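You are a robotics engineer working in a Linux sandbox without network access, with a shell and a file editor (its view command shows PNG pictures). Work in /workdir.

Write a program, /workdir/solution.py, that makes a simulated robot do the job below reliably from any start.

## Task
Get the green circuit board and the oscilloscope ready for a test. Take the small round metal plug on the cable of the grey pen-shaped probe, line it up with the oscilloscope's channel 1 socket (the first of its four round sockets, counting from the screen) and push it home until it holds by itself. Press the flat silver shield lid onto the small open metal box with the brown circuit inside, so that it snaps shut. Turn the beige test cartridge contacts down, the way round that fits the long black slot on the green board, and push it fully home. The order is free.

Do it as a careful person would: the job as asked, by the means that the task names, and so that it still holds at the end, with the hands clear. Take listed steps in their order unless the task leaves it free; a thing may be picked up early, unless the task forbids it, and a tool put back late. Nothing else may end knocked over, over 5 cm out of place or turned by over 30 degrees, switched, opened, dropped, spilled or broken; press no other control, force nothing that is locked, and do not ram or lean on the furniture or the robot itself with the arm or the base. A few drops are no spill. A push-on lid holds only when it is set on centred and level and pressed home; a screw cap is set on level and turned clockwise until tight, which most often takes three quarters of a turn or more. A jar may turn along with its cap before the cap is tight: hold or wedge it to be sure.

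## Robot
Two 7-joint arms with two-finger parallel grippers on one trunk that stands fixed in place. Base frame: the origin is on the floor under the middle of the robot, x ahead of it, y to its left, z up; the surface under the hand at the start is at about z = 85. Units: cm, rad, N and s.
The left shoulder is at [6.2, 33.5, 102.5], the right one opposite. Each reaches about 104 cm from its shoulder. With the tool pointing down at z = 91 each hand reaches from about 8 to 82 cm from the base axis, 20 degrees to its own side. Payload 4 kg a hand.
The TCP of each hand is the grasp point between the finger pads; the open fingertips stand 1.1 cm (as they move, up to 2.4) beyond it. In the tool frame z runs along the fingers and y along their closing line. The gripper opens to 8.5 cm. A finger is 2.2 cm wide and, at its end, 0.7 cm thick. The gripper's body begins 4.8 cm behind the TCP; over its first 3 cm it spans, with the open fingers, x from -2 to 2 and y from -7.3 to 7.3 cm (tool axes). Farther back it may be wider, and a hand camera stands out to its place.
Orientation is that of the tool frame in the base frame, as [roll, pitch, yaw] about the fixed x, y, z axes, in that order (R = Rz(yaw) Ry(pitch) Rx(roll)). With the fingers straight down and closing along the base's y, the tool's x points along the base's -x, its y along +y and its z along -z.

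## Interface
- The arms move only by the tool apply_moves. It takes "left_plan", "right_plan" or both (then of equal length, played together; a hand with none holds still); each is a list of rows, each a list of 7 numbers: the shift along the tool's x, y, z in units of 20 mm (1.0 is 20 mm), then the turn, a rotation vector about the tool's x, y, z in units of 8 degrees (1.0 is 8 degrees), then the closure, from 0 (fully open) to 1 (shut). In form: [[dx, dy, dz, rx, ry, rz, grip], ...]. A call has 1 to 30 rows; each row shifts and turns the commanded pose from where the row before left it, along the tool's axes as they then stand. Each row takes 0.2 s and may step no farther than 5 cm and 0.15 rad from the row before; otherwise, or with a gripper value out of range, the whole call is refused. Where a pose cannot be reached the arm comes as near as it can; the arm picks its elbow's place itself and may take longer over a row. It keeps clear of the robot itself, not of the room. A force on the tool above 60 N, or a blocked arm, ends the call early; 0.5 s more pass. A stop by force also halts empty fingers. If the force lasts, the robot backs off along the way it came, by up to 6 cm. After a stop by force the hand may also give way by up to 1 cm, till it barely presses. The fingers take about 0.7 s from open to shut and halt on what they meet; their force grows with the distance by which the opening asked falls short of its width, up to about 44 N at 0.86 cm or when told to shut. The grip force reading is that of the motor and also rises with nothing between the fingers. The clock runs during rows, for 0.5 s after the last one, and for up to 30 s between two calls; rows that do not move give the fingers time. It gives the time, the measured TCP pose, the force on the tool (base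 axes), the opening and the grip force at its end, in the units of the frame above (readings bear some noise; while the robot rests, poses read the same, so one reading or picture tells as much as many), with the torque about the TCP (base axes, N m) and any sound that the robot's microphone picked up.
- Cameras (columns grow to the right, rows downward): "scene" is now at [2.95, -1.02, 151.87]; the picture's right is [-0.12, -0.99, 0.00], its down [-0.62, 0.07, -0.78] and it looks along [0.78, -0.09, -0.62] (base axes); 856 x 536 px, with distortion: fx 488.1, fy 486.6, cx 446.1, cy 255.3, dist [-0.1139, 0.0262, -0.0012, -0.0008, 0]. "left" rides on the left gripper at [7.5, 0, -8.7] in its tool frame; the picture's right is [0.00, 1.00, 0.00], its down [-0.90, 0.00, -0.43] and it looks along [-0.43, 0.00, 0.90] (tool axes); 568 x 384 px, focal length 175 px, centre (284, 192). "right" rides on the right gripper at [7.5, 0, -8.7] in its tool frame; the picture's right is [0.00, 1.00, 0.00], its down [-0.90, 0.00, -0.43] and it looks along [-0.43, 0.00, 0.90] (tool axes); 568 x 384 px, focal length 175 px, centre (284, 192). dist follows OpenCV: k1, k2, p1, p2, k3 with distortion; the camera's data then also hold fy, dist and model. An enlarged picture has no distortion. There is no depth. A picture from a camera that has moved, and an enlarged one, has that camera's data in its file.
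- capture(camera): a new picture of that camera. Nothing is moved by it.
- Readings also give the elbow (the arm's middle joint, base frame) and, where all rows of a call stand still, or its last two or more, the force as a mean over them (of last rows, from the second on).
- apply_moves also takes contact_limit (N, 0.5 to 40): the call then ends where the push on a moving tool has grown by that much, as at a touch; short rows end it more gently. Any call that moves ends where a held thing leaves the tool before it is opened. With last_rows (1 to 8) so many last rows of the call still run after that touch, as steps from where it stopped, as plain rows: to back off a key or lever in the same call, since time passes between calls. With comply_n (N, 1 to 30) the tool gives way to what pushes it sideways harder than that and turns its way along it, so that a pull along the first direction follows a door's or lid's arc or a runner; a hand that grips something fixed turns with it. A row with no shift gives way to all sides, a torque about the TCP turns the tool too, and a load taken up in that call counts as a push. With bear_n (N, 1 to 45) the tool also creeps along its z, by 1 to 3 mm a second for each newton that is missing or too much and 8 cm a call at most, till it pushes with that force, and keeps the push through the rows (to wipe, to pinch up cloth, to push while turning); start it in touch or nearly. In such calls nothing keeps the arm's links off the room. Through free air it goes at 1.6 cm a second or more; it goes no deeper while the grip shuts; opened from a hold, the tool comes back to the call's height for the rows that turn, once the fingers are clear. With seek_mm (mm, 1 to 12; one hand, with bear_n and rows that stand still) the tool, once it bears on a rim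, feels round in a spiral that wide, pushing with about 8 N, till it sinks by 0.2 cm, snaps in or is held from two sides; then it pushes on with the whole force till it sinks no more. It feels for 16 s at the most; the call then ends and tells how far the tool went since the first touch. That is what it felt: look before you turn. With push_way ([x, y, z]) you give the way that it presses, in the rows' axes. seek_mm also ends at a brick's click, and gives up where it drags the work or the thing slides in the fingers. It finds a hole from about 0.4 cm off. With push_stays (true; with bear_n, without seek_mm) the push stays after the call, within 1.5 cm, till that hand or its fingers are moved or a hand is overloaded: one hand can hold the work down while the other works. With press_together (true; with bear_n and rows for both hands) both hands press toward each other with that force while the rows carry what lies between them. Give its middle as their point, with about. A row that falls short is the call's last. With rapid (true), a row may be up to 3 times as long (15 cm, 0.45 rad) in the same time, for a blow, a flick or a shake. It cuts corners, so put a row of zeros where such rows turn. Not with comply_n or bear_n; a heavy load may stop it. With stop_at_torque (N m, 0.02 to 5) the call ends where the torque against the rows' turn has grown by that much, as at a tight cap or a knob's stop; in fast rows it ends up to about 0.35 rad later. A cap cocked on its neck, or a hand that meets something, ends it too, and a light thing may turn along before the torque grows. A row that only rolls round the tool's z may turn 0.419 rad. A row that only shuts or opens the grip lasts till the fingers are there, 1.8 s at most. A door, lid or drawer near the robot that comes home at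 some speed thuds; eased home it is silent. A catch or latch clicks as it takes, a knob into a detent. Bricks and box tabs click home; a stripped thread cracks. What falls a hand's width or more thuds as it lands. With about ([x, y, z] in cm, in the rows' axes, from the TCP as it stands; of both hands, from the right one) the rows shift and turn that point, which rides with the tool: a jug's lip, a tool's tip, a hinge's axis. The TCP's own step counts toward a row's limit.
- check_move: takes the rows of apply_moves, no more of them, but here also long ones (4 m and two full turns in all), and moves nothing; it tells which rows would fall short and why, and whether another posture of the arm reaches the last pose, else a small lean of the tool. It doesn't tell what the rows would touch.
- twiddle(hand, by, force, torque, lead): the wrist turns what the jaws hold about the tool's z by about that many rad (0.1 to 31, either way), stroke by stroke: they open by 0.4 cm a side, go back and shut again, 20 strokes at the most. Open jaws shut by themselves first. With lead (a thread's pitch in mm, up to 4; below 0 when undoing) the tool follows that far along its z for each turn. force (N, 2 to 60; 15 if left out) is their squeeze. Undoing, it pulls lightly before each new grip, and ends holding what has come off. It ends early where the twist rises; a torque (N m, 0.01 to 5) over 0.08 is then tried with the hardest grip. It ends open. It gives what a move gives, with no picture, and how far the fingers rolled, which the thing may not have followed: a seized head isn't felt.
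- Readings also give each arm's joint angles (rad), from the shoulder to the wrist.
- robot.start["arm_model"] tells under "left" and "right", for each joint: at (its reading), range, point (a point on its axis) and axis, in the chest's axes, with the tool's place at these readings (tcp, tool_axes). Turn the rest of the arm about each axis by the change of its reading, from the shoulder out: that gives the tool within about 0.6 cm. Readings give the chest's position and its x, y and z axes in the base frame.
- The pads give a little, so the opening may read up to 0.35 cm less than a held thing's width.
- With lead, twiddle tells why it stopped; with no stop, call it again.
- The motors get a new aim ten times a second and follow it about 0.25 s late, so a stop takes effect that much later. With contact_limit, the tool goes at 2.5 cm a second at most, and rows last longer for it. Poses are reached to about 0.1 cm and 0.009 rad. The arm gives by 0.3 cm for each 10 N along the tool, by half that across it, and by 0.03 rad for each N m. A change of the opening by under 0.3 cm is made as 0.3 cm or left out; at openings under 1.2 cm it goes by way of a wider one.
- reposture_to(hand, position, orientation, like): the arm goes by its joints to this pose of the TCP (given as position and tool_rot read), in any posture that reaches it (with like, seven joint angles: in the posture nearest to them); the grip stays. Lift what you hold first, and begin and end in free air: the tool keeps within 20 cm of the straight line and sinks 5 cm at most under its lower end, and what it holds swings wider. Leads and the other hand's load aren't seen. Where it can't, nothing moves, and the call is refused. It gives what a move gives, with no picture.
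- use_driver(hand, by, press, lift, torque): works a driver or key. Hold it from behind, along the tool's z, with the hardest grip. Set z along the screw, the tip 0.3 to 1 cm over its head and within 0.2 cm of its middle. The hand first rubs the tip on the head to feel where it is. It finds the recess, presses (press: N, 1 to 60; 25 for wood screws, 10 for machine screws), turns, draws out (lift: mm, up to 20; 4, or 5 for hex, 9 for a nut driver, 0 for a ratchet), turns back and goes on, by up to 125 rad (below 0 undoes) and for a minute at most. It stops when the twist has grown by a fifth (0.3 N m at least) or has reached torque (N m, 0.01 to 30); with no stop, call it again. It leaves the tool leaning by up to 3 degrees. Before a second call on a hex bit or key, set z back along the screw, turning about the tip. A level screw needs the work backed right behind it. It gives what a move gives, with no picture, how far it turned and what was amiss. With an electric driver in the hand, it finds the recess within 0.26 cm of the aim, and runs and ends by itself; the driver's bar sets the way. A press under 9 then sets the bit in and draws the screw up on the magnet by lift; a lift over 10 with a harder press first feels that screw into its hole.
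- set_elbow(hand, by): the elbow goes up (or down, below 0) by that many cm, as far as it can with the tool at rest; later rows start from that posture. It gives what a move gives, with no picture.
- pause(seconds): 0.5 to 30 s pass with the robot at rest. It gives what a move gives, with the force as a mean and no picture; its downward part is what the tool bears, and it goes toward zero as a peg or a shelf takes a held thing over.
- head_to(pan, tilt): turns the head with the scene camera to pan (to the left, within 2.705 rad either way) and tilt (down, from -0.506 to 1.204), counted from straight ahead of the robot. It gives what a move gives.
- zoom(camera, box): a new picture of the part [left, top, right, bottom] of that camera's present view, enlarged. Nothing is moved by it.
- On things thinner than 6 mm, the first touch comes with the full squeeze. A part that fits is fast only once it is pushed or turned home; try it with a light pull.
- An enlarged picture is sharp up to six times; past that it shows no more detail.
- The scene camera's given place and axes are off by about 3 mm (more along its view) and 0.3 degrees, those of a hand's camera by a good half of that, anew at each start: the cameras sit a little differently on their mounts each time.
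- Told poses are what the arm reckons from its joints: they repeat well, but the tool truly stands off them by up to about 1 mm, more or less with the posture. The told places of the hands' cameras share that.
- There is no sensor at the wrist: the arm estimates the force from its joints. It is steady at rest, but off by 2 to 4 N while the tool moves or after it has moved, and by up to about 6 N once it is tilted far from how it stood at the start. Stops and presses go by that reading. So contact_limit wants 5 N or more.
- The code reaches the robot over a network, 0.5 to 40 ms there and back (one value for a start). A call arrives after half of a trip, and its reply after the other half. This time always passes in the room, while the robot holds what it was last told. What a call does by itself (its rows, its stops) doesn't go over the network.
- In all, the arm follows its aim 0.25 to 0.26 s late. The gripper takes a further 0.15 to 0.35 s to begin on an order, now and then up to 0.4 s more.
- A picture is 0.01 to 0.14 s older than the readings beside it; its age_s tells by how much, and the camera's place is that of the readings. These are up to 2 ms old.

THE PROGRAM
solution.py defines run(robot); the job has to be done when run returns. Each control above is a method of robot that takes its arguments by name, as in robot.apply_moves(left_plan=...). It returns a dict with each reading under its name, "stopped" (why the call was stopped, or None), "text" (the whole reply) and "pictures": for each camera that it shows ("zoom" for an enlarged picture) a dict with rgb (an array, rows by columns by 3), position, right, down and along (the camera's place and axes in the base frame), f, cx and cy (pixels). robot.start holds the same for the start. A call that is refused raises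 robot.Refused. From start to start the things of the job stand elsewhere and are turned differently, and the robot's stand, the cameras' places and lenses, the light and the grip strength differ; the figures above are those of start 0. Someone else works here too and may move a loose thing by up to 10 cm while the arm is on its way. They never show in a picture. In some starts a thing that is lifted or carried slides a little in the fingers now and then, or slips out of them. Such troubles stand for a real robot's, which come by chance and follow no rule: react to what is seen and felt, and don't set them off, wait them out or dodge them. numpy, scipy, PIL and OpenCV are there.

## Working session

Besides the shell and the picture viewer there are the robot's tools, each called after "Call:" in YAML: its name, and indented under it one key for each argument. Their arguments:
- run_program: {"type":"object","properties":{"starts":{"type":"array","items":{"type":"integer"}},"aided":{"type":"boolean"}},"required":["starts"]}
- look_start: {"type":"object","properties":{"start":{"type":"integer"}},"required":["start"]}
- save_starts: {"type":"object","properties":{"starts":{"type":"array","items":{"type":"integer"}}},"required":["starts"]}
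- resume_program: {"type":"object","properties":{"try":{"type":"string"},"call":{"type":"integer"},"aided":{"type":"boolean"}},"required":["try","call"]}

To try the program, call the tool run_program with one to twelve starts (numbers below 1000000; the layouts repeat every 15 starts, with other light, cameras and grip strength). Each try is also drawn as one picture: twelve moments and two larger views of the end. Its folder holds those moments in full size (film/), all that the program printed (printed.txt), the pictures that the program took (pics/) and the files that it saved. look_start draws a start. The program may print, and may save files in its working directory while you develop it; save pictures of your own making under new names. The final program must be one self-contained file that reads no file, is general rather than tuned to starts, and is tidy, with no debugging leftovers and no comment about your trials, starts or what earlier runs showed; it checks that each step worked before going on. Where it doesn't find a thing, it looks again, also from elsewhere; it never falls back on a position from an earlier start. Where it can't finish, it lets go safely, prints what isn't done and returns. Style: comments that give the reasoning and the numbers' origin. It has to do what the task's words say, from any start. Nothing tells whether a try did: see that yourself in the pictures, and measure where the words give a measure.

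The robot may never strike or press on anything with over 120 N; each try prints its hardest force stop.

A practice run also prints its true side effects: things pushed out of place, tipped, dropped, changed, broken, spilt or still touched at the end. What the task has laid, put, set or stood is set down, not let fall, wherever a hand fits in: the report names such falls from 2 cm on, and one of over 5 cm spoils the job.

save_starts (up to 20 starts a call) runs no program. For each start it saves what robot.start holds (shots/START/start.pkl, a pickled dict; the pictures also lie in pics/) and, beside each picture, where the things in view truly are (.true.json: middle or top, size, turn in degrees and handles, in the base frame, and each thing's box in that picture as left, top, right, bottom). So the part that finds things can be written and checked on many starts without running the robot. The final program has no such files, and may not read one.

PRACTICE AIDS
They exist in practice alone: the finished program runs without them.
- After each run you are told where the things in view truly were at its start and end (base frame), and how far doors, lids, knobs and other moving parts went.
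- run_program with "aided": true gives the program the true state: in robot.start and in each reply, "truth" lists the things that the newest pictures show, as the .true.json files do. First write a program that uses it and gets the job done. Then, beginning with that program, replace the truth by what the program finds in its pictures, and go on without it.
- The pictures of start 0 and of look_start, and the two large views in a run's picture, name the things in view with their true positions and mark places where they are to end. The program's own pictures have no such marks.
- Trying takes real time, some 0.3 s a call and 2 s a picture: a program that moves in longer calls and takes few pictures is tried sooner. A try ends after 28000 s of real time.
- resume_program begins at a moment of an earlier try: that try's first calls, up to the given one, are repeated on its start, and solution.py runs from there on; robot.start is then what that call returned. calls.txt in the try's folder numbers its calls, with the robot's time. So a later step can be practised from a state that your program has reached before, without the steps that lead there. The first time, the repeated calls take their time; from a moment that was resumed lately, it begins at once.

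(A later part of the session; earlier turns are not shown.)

View /workdir/view/m.png

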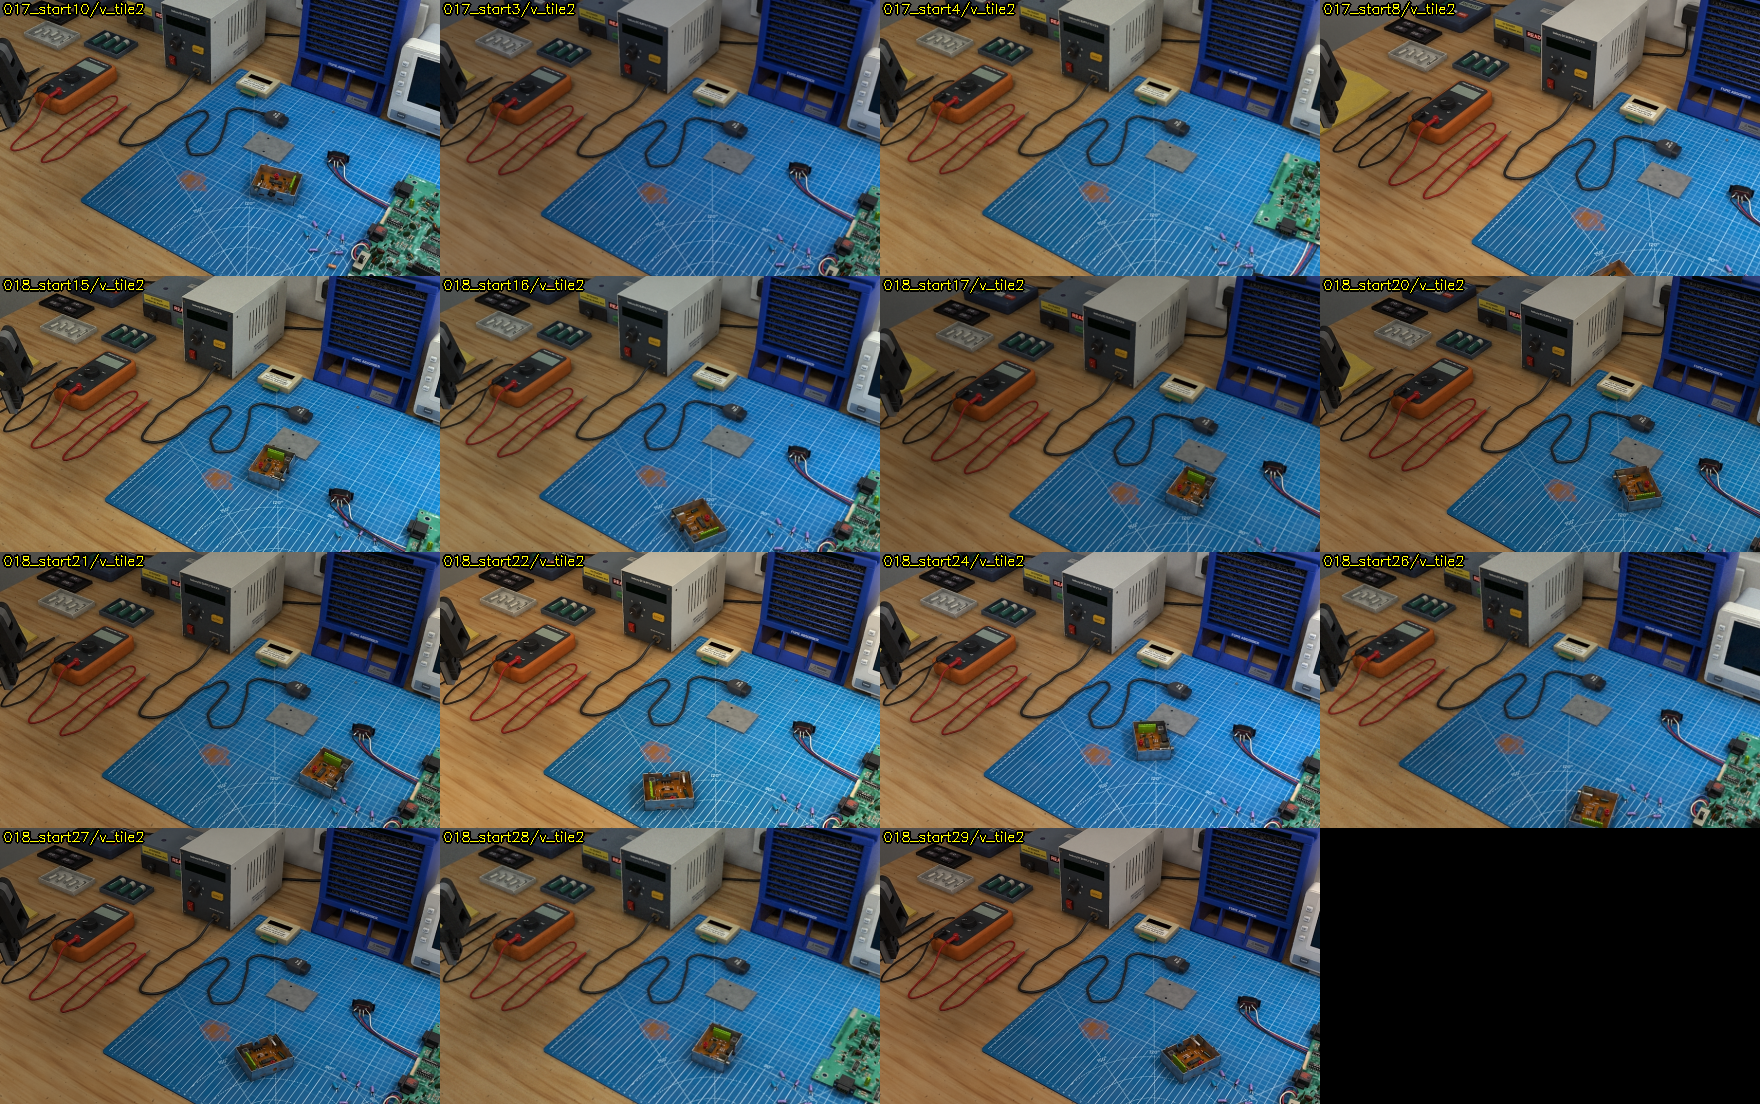

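```bash
cd /workdir; ls dev runs; cat dev/p1_core.py
```

```text
dev:
base.py
c1.py
cal.py
cal0.pkl
e1.py
e10.py
e11.py
e12.py
e13.py
e2.py
e3.py
e4.py
e5.py
e6.py
e7.py
e8.py
e9.py
k1.py
m0.py
m1.py
mont.py
p1_core.py
t.py
vm.py

runs:
002_start0
003_start0
004_start0
005_start0
006_start0
007_start0
008_start0
009_start0
010_start0
011_start0
012_start0
013_start0
014_start0
015_start0
016_start0
017_start10
017_start3
017_start4
017_start8
018_start15
018_start16
018_start17
018_start20
018_start21
018_start22
018_start24
018_start26
018_start27
018_start28
018_start29
import cv2
import numpy as np
from scipy.ndimage import gaussian_filter1d, map_coordinates
from scipy.optimize import least_squares
from scipy.spatial.transform import Rotation

# ---------------------------------------------------------------------------
# Geometry. A pose is a 4 x 4 matrix; lengths are in cm, angles in degrees.
# ---------------------------------------------------------------------------

X, Y, Z = np.eye(3)
TABLE = 85.0   # the bench top, from the robot's description
MAT = 85.2     # the top of the cutting mat that lies on it
inv = np.linalg.inv
norm = np.linalg.norm


def shift(*by):
    pose = np.eye(4)
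    pose[:3, 3] = np.hstack(by)
    return pose


def turn(vector):
    pose = np.eye(4)
    pose[:3, :3] = cv2.Rodrigues(np.radians(np.asarray(vector, float)))[0]
    return pose


def axes(x, z):
    pose = np.eye(4)
    pose[:3, :3] = np.c_[x, np.cross(z, x), z]
    return pose


def place(pose):
    return pose[:3, 3].copy()


def carried(pose, points):
    return np.asarray(points, float) @ pose[:3, :3].T + pose[:3, 3]


def turn_between(a, b):
    """The rotation vector from pose a to pose b, in the axes of a."""
    return np.degrees(Rotation.from_matrix(a[:3, :3].T @ b[:3, :3]).as_rotvec())


def heading(vector):
    return np.degrees(np.arctan2(vector[1], vector[0]))


def wrapped(angle):
    return (angle + 180) % 360 - 180


def tool(yaw=0.0, tilt=0.0):
    """Fingers down, the camera on the side `yaw`, then leaning toward that side."""
    return turn(yaw * Z) @ axes(X, -Z) @ turn(tilt * Y)


# ---------------------------------------------------------------------------
# Pictures
# ---------------------------------------------------------------------------

class View:
    """An undistorted picture with the pose of its camera (right, down, along)."""

    def __init__(self, picture, pose=None):
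        if pose is None:
            pose = shift(picture["position"])
            pose[:3, :3] = np.c_[picture["right"], picture["down"], picture["along"]]
        self.pose = pose
        self.rgb = np.asarray(picture["rgb"], np.float32)
        self.f = picture["f"]
        self.centre = np.array([picture["cx"], picture["cy"]], float)

    def depth(self, points):
        return (points - self.pose[:3, 3]) @ self.pose[:3, 2]

    def pixels(self, points):
        """Array indices (column, row); the camera counts from the pixels' corners."""
        local = (points - self.pose[:3, 3]) @ self.pose[:3, :3]
        return self.centre - 0.5 + self.f * local[..., :2] / np.maximum(local[..., 2:], 0.1)

    def holds(self, pixels, margin=0):
        size = np.array(self.rgb.shape[1::-1])
        return ((pixels >= margin) & (pixels <= size - 1 - margin)).all(-1)


# ---------------------------------------------------------------------------
# The robot
# ---------------------------------------------------------------------------

OPEN = 8.53                          # the opening that the open gripper reads
HAND_PICTURE = np.array([568, 384])  # the hand cameras, from the description
HAND_FOCAL = 175.0
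HAND_CAMERA = shift(7.5, 0, -8.7) @ turn(-25.51 * Y) @ axes(Y, Z)
WRIST = 30.95                        # from the TCP back to the wrist's joint (arm model)
ARM = 73.4                           # from the shoulder to that joint, stretched


def fingertips(opening):
    """How far the tips stand beyond the TCP: they swing on 5.7 cm links."""
    return 1.15 + 5.26 * (np.sqrt(1 - (0.659 - (OPEN - opening) / 11.43) ** 2) - 0.752)


class Hand:
    """One arm. Rows count from the commanded pose, which `aim` keeps track of."""

    def __init__(self, rig, name, side):
        self.rig, self.name, self.side = rig, name, side
        self.shoulder = np.array([6.2, 33.5 * side, 102.5])
        self.camera = HAND_CAMERA
        self.aim = self.pose
        self.closure = 0.0

    def reading(self, what):
        return self.rig.readings[f"{self.name}_{what}"]

    @property
    def pose(self):
        pose = shift(self.reading("position"))
        pose[:3, :3] = Rotation.from_euler("xyz", self.reading("tool_rot")).as_matrix()
        return pose

    @property
    def force(self):
        return np.array(self.reading("wrist_force"))

    def swing_and_yaw(self, pose):
        """Split an orientation into a lean from straight down and a yaw.

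        The last joint is mid-range when the camera faces away from the shoulder
        and ends short of half a turn either way, so the yaw counts from there.
        """
        axis = np.cross(-Z, pose[:3, 2])
        swing = axis / max(norm(axis), 1e-9) * np.degrees(np.arctan2(norm(axis), -pose[2, 2]))
        outward = heading(place(pose) - self.shoulder)
        twist = wrapped(heading((turn(-swing) @ pose)[:3, 0]) - outward)
        return swing, outward + twist, twist

    def strain(self, pose):
        """Under 1 where the arm has the pose well in reach, and less in the middle."""
        stretch = norm(carried(pose, -WRIST * Z) - self.shoulder)
        return max(abs(stretch - 50) / (ARM - 0.5 - 50), abs(self.swing_and_yaw(pose)[2]) / 150)

    def rows_to(self, goal, step):
        """Rows along a straight line that never wind the wrist past its end."""
        start, end = (np.hstack([*self.swing_and_yaw(pose)[:2], place(pose)])
                      for pose in (self.aim, goal))

        def path(count):
            mixes = np.linspace(start, end, count + 1)
            return [shift(mix[4:]) @ turn(mix[:3]) @ tool(mix[3]) for mix in mixes]

        trial = path(10)
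        angle = 10 * max(norm(turn_between(a, b)) for a, b in zip(trial, trial[1:]))
        # 7.5 degrees a row keeps under the limit of 0.15 rad.
        poses = path(int(max(norm(end[4:] - start[4:]) / step, angle / 7.5)) + 1)
        return [[*place(inv(a) @ b) / 2, *turn_between(a, b) / 8, self.closure]
                for a, b in zip(poses, poses[1:])]

    def play(self, rows, **options):
        """Run the rows; tell why they were stopped, or None."""
        for first in range(0, len(rows), 30):
            plan = {f"{self.name}_plan": np.array(rows[first:first + 30], float).tolist()}
            stopped = self.rig.call("apply_moves", **plan, **options)["stopped"]
            if stopped:
                self.aim = self.pose
                return stopped
        return None

    def rest(self, count=1):
        return [[0, 0, 0, 0, 0, 0, self.closure]] * count

    def push_to(self, goal, step=0.2, **options):
        """Command a pose that the tool may not get to, as when it presses."""
        rows = self.rows_to(goal, step) + self.rest()
        self.aim = goal
        return self.play(rows, **options)

    def move(self, goal, step=4.0, **options):
        """Move through free air.

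        What is left between the aim and the tool is partly the joints' friction
        (under 1 mm) and partly an error in the tracked aim, so the aim takes over
        most of it, and all of a gap that friction cannot explain.
        """
        stopped = self.push_to(goal, step, **options)
        gap, twist = place(inv(self.aim) @ self.pose), turn_between(self.aim, self.pose)
        share = 0.6 if norm(gap) < 0.25 else 1.0
        self.aim = self.aim @ shift(share * gap) @ turn(share * twist)
        return stopped

    def open_to(self, opening):
        self.closure = float(np.clip(1 - opening / OPEN, 0, 1))
        self.play(self.rest())

    def look(self, point, span):
        """An enlarged picture about `span` cm high round a point."""
        pose = self.pose @ self.camera
        local = carried(inv(pose), point)
        centre = HAND_PICTURE / 2 + HAND_FOCAL * local[:2] / local[2]
        half = HAND_PICTURE / 2 * np.clip(HAND_FOCAL * span / local[2] / HAND_PICTURE[1], 1 / 6, 1)
        centre = np.clip(centre, half, HAND_PICTURE - half)
        return View(self.rig.zoom(self.name, centre, half), pose)


class Rig:
    """The robot with its latest readings."""

    def __init__(self, robot):
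        self.robot = robot
        self.readings = robot.start
        head = robot.start["pictures"]["scene"]
        self.head_place = np.array(head["position"])
        self.head_centre = np.array([head["cx"], head["cy"]])
        self.head_half = np.array(head["rgb"].shape[1::-1]) / 2
        self.head_focal = head["f"]
        self.left, self.right = Hand(self, "left", 1), Hand(self, "right", -1)

    def call(self, control, **arguments):
        self.readings = getattr(self.robot, control)(**arguments)
        return self.readings

    def zoom(self, camera, centre, half):
        box = [int(round(value)) for value in (*(centre - half), *(centre + half))]
        return self.robot.zoom(camera=camera, box=box)["pictures"]["zoom"]

    def look(self, point, span):
        """Turn the head to a point; an enlarged picture about `span` cm high."""
        way = point - self.head_place
        self.call("head_to", pan=float(np.arctan2(way[1], way[0])),
                  tilt=float(min(np.arctan2(-way[2], norm(way[:2])), 1.2)))
        half = self.head_half * np.clip(self.head_focal * span / 2 / norm(way) / self.head_half[1], 1 / 6, 0.85)
        return View(self.zoom("scene", self.head_centre, half))
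```

```bash
cd /workdir; cat dev/c1.py; cat dev/vm.py; cat dev/m1.py; nproc; free -g
```

```text
import pickle
def keep(rig, name, view):
    st = {k: v for k, v in rig.readings.items() if k not in ('pictures', 'text', 'arm_model', 'truth')}
    pickle.dump(dict(rgb=view.rgb.astype(np.uint8), f=view.f, cx=view.centre[0], cy=view.centre[1], pose=view.pose, state=st), open(f'v_{name}.pkl', 'wb'))
def run(robot):
    rig = Rig(robot); L, R = rig.left, rig.right
    T = {t['name']: t for t in robot.start['truth']}
    def go(h, goal):
        s = h.move(goal); e = norm(place(h.pose)-place(goal))
        if s or e > .3 or 'reach' in rig.readings['text']: print('!!', h.name, place(goal).round(1), s, e, [l for l in rig.readings['text'].split('\n') if 'reach' in l])
    for h in (L, R):
        go(h, shift(38, 35*h.side, 112) @ tool(0, 35))
        keep(rig, 'fingers_'+h.name, h.look(carried(h.pose, [0, 0, -.5]), 10))
        go(h, shift(28, 55*h.side, 115) @ tool(30*h.side, 10))
    for i, (pan, tilt) in enumerate([(p, t) for t in (38, 54) for p in (-34, 0, 34)]):
        d = (turn(pan*Z) @ turn(tilt*Y))[:3, 0]
        keep(rig, f'tile{i}', rig.look(rig.head_place+100*d, 46))
    dy = T['oscilloscope']['centre'][1]-7.8
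    lid = shift(72.48, 37.41+dy, 85.6); cart = shift(87.74, 48.89+dy, 85.9); plug = shift(70.66, -54+dy, 85.75); sock = shift(89.95, 5.87+dy, 88.42)
    b = T['modulator box']; box = shift(*b['centre'][:2], 87.4) @ turn((b['yaw']+180)*Z)
    b = T['circuit board']; slot = shift(*b['centre'][:2], 87.15) @ turn((b['yaw']+90)*Z) @ shift(-6.57, -.87, 0)
    pickle.dump(dict(lid=lid, cart=cart, plug=plug, sock=sock, box=box, slot=slot), open('v_truth.pkl', 'wb'))
    go(L, shift(55, 37+dy, 104) @ tool(0, 0))
    go(L, lid @ shift(-5, 0, 9) @ tool(0, 0)); keep(rig, 'lid_a', L.look(place(lid), 14))
    go(L, lid @ shift(0, 0, 4.5) @ tool(0, 0)); keep(rig, 'lid_b', L.look(place(lid), 8))
    go(L, lid @ shift(0, 0, 10) @ tool(0, 0))
    pl = min([box @ shift(0, 0, 6) @ tool(a, 0) @ shift(-6, 0, 0) for a in (-90, 90)], key=L.strain)
    go(L, pl); keep(rig, 'box_a', L.look(place(box), 14)); keep(rig, 'box_b', L.look(place(box), 9))
    go(L, shift(0, 0, 8) @ pl)
    go(L, cart @ shift(-.4, 0, 1.37) @ tool(0, 35) @ shift(0, -1, -10)); keep(rig, 'cart_a', L.look(place(cart), 14))
    go(L, cart @ shift(-.4, 0, 1.37) @ tool(0, 35) @ shift(0, -.5, -4.5)); keep(rig, 'cart_b', L.look(place(cart)-[.7, 0, 0], 9))
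    go(L, shift(55, 45, 108) @ tool(0, 20))
    go(R, shift(50, -25, 110) @ tool(0, 10))
    pl = min([slot @ shift(0, 0, 9.5) @ tool(a, t) @ shift(-3, 0, 0) for a in (-90, 90) for t in (0, 10, 20)], key=lambda p: R.strain(p)+.3*norm(p[:2, 2]))
    go(R, pl); keep(rig, 'slot_a', R.look(place(slot), 14)); keep(rig, 'slot_b', R.look(place(slot), 6))
    go(R, shift(0, 0, 3) @ pl)
    go(R, sock @ shift(-14, 0, 9) @ tool(0, 55)); keep(rig, 'sock_a', R.look(place(sock)-[0, 5, 0], 13))
    go(R, sock @ shift(-10, 0, 8) @ tool(0, 55)); keep(rig, 'sock_b', R.look(place(sock)-[0, 5, 0], 10)); keep(rig, 'sock_c', R.look(place(sock), 5))
    go(R, shift(55, -10, 108) @ tool(0, 50)); go(R, shift(55, -48+dy, 106) @ tool(0, 50))
    go(R, plug @ shift(-1, 0, 1.9) @ tool(0, 50) @ shift(0, 0, -9)); keep(rig, 'plug_a', R.look(place(plug), 14))
    go(R, plug @ shift(-1, 0, 1.9) @ tool(0, 50) @ shift(0, 0, -4)); keep(rig, 'plug_b', R.look(place(plug)+[.7, 0, 0], 7))

import sys,pickle,cv2,numpy as np,glob
def mont(items,cols,w,fn='/workdir/view/m.png'):
    ims=[]
    for name,im in items:
        im=cv2.resize(np.ascontiguousarray(im).astype(np.uint8),(w,int(w*im.shape[0]/im.shape[1])),interpolation=cv2.INTER_AREA if w<im.shape[1] else cv2.INTER_CUBIC)[...,::-1].copy()
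        cv2.putText(im,name,(3,13),0,.45,(0,0,0),3); cv2.putText(im,name,(3,13),0,.45,(0,255,255),1); ims.append(im)
    h=max(i.shape[0] for i in ims); ims=[np.pad(i,((0,h-i.shape[0]),(0,0),(0,0))) for i in ims]
    while len(ims)%cols: ims.append(ims[0]*0)
    cv2.imwrite(fn,np.vstack([np.hstack(ims[i:i+cols]) for i in range(0,len(ims),cols)]))
if __name__=='__main__':
    mont([(f.replace('runs/','').replace('.pkl',''),pickle.load(open(f,'rb'))['rgb']) for f in sys.argv[3:]],int(sys.argv[1]),int(sys.argv[2]))
exec(open('dev/m0.py').read())
from scipy.ndimage import map_coordinates, gaussian_filter1d
CH={'light':(1/3,1/3,1/3),'warm':(1,0,-1),'green':(-1,1,0),'blue':(0,0,1),'red':(1,0,0)}
def line(a,b,inw,ch,ridge=False,step=0.5,trim=0.15):
    a=np.array(a,float);b=np.array(b,float);Ln=np.linalg.norm(b-a);t=(b-a)/Ln;n=max(1,int(round((Ln-2*trim)/step)))
    return a+t*trim,b-t*trim,inw,ch,ridge
def pieces(E,counts):
    out=[]
    for (a,b,inw,ch,ridge),n in zip(E,counts):
        for i in range(n):
            out.append(np.r_[a+(b-a)*(i+.5)/n,(b-a)/n/2,inw,CH[ch],ridge])
    return np.array(out,float)
def rect(cx,cy,z,lx,ly,ch,sign=1,ridge=False,sides='0123',trim=.15):
    c=np.array([cx,cy,z]);X=np.array([lx/2,0,0]);Y=np.array([0,ly/2,0])
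    S={'0':(c+X-Y,c+X+Y,-X),'1':(c-X-Y,c-X+Y,X),'2':(c+Y-X,c+Y+X,-Y),'3':(c-Y-X,c-Y+X,Y)}
    return [line(S[k][0],S[k][1],sign*S[k][2]/np.linalg.norm(S[k][2]),ch,ridge,trim=trim) for k in sides]
def circle(c,r,ch,sign=1,ridge=False,ax=((1,0,0),(0,1,0)),n=10):
    out=[];u,v=np.array(ax,float)
    for a in np.arange(n)*2*np.pi/n:
        e=np.cos(a)*u+np.sin(a)*v;t=-np.sin(a)*u+np.cos(a)*v
        out.append((np.array(c)+r*e-t*r*.2,np.array(c)+r*e+t*r*.2,-sign*e,ch,ridge))
    return out
def measure(c,P,reach):
    m=project(c,P[:,:3]);t=project(c,P[:,:3]+P[:,3:6])-m;n=t[:,::-1]*[1,-1];n/=np.linalg.norm(n,axis=1)[:,None]
    n*=np.sign(((project(c,P[:,:3]+.01*P[:,6:9])-m)*n).sum(1))[:,None]
    ppc=c['f']/np.mean((P[:,:3]-c['position'])@c['along']);r=max(2.5,reach*ppc)
    s=np.arange(-int(2*r+10),int(2*r+10)+1)*.5
    G=m[:,None,None]+s[None,:,None,None]*n[:,None,None]+np.linspace(-1,1,9)[None,None,:,None]*t[:,None,None]-.5
    im=c['rgb'].astype(np.float32)
    pr=sum(map_coordinates(im[...,k],[G[...,1],G[...,0]],order=1,mode='nearest').mean(2)*P[:,9+k,None] for k in range(3))
    resp=np.where(P[:,12:13]>0,-gaussian_filter1d(pr,2.5,axis=1,order=2)*5,gaussian_filter1d(pr,2,axis=1,order=1)*2)
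    pk=(resp>=np.roll(resp,1,1))&(resp>np.roll(resp,-1,1))&(np.abs(s)<=r)
    sc=np.where(pk,resp*(1-.5*(s/r)**2),-1);k=np.clip(sc.argmax(1),1,len(s)-2);i=np.arange(len(P))
    a,b,d=resp[i,k-1],resp[i,k],resp[i,k+1];off=s[k]+.5*.5*(a-d)/np.minimum(a-2*b+d,-1e-9)
    H,W=im.shape[:2];ok=(sc[i,k]>1.5)&(m>6).all(1)&(m[:,0]<W-6)&(m[:,1]<H-6)
    return n,m+n*off[:,None],ok,ppc
def fit(cams,model,p0,sig,reaches=(.3,.15,.08,.05),show=None):
    """model(p dict, cam)-> edges in part frame; pose keys x,y,z,yaw,(rx,ry)"""
    keys=[k for k in p0 if sig.get(k,1)>0];v0=np.array([p0[k] for k in keys],float);sg=np.array([sig.get(k,1) for k in keys]);v=v0.copy()
    def world(v,c,counts=None):
        p={**p0,**dict(zip(keys,v))};R=Rz(p['yaw'])@Ry(p.get('ry',0))@Rx(p.get('rx',0));o=np.array([p['x'],p['y'],p['z']])
        E=model(p,R.T@(c['position']-o))
        counts=counts or [max(1,int(round(np.linalg.norm(e[1]-e[0])/.5))) for e in E]
        P=pieces(E,counts);P[:,:3]=P[:,:3]@R.T+o;P[:,3:6]=P[:,3:6]@R.T;P[:,6:9]=P[:,6:9]@R.T
        return P,counts
    for reach in reaches:
        M=[]
        for c in cams:
            P,cn=world(v,c);M.append((cn,)+measure(c,P,reach))
        def res(v,sep=False):
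            r=[(((project(c,world(v,c,cn)[0][:,:3])-q)*n).sum(1)/ppc)[ok] for c,(cn,n,q,ok,ppc) in zip(cams,M)]
            return r if sep else np.r_[np.concatenate(r)/max(.015,reach/5),(v-v0)/sg*.3]
        v=least_squares(res,v,loss='cauchy').x
    print({k:round(float(a),3) for k,a in zip(keys,v)});print(' med res',[(round(float(np.median(np.abs(r))),3),int((np.abs(r)<.03).sum()),len(m[1])) for r,m in zip(res(v,True),M)])
    if show is not None:
        for c,(cn,n,q,ok,ppc) in zip(cams,M):
            im=c['rgb'][...,::-1].copy();P=world(v,c,cn)[0]
            for a,b,o in zip(project(c,P[:,:3]-P[:,3:6]*.6),project(c,P[:,:3]+P[:,3:6]*.6),ok):
                cv2.line(im,tuple(((a-.5)*16).astype(int).tolist()),tuple(((b-.5)*16).astype(int).tolist()),(0,255,0) if o else (0,0,255),1,cv2.LINE_AA,4)
            show.append(im)
    return {**p0,**dict(zip(keys,v))}
2
               total        used        free      shared  buff/cache   available
Mem:               3           0           3           0           0           3
Swap:              0           0           0
```

```bash
cd /workdir; python3 dev/vm.py 3 620 runs/018_start15/v_tile{2,1,0,5,4,3}.pkl; cp view/m.png view/a.png; python3 dev/vm.py 4 480 runs/018_start15/v_{fingers_left,fingers_right,lid_a,lid_b,box_a,box_b,cart_a,cart_b,slot_a,slot_b,sock_a,sock_b,sock_c,plug_a,plug_b}.pkl; python3 -c "
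import pickle
for n in ['tile0','lid_a','slot_b']:
    d=pickle.load(open(f'runs/018_start15/v_{n}.pkl','rb')); print(d['rgb'].shape,d['f'])"
```

```text
(537, 856, 3) 1138.9
(384, 568, 3) 466.5
(384, 568, 3) 1049.7
```

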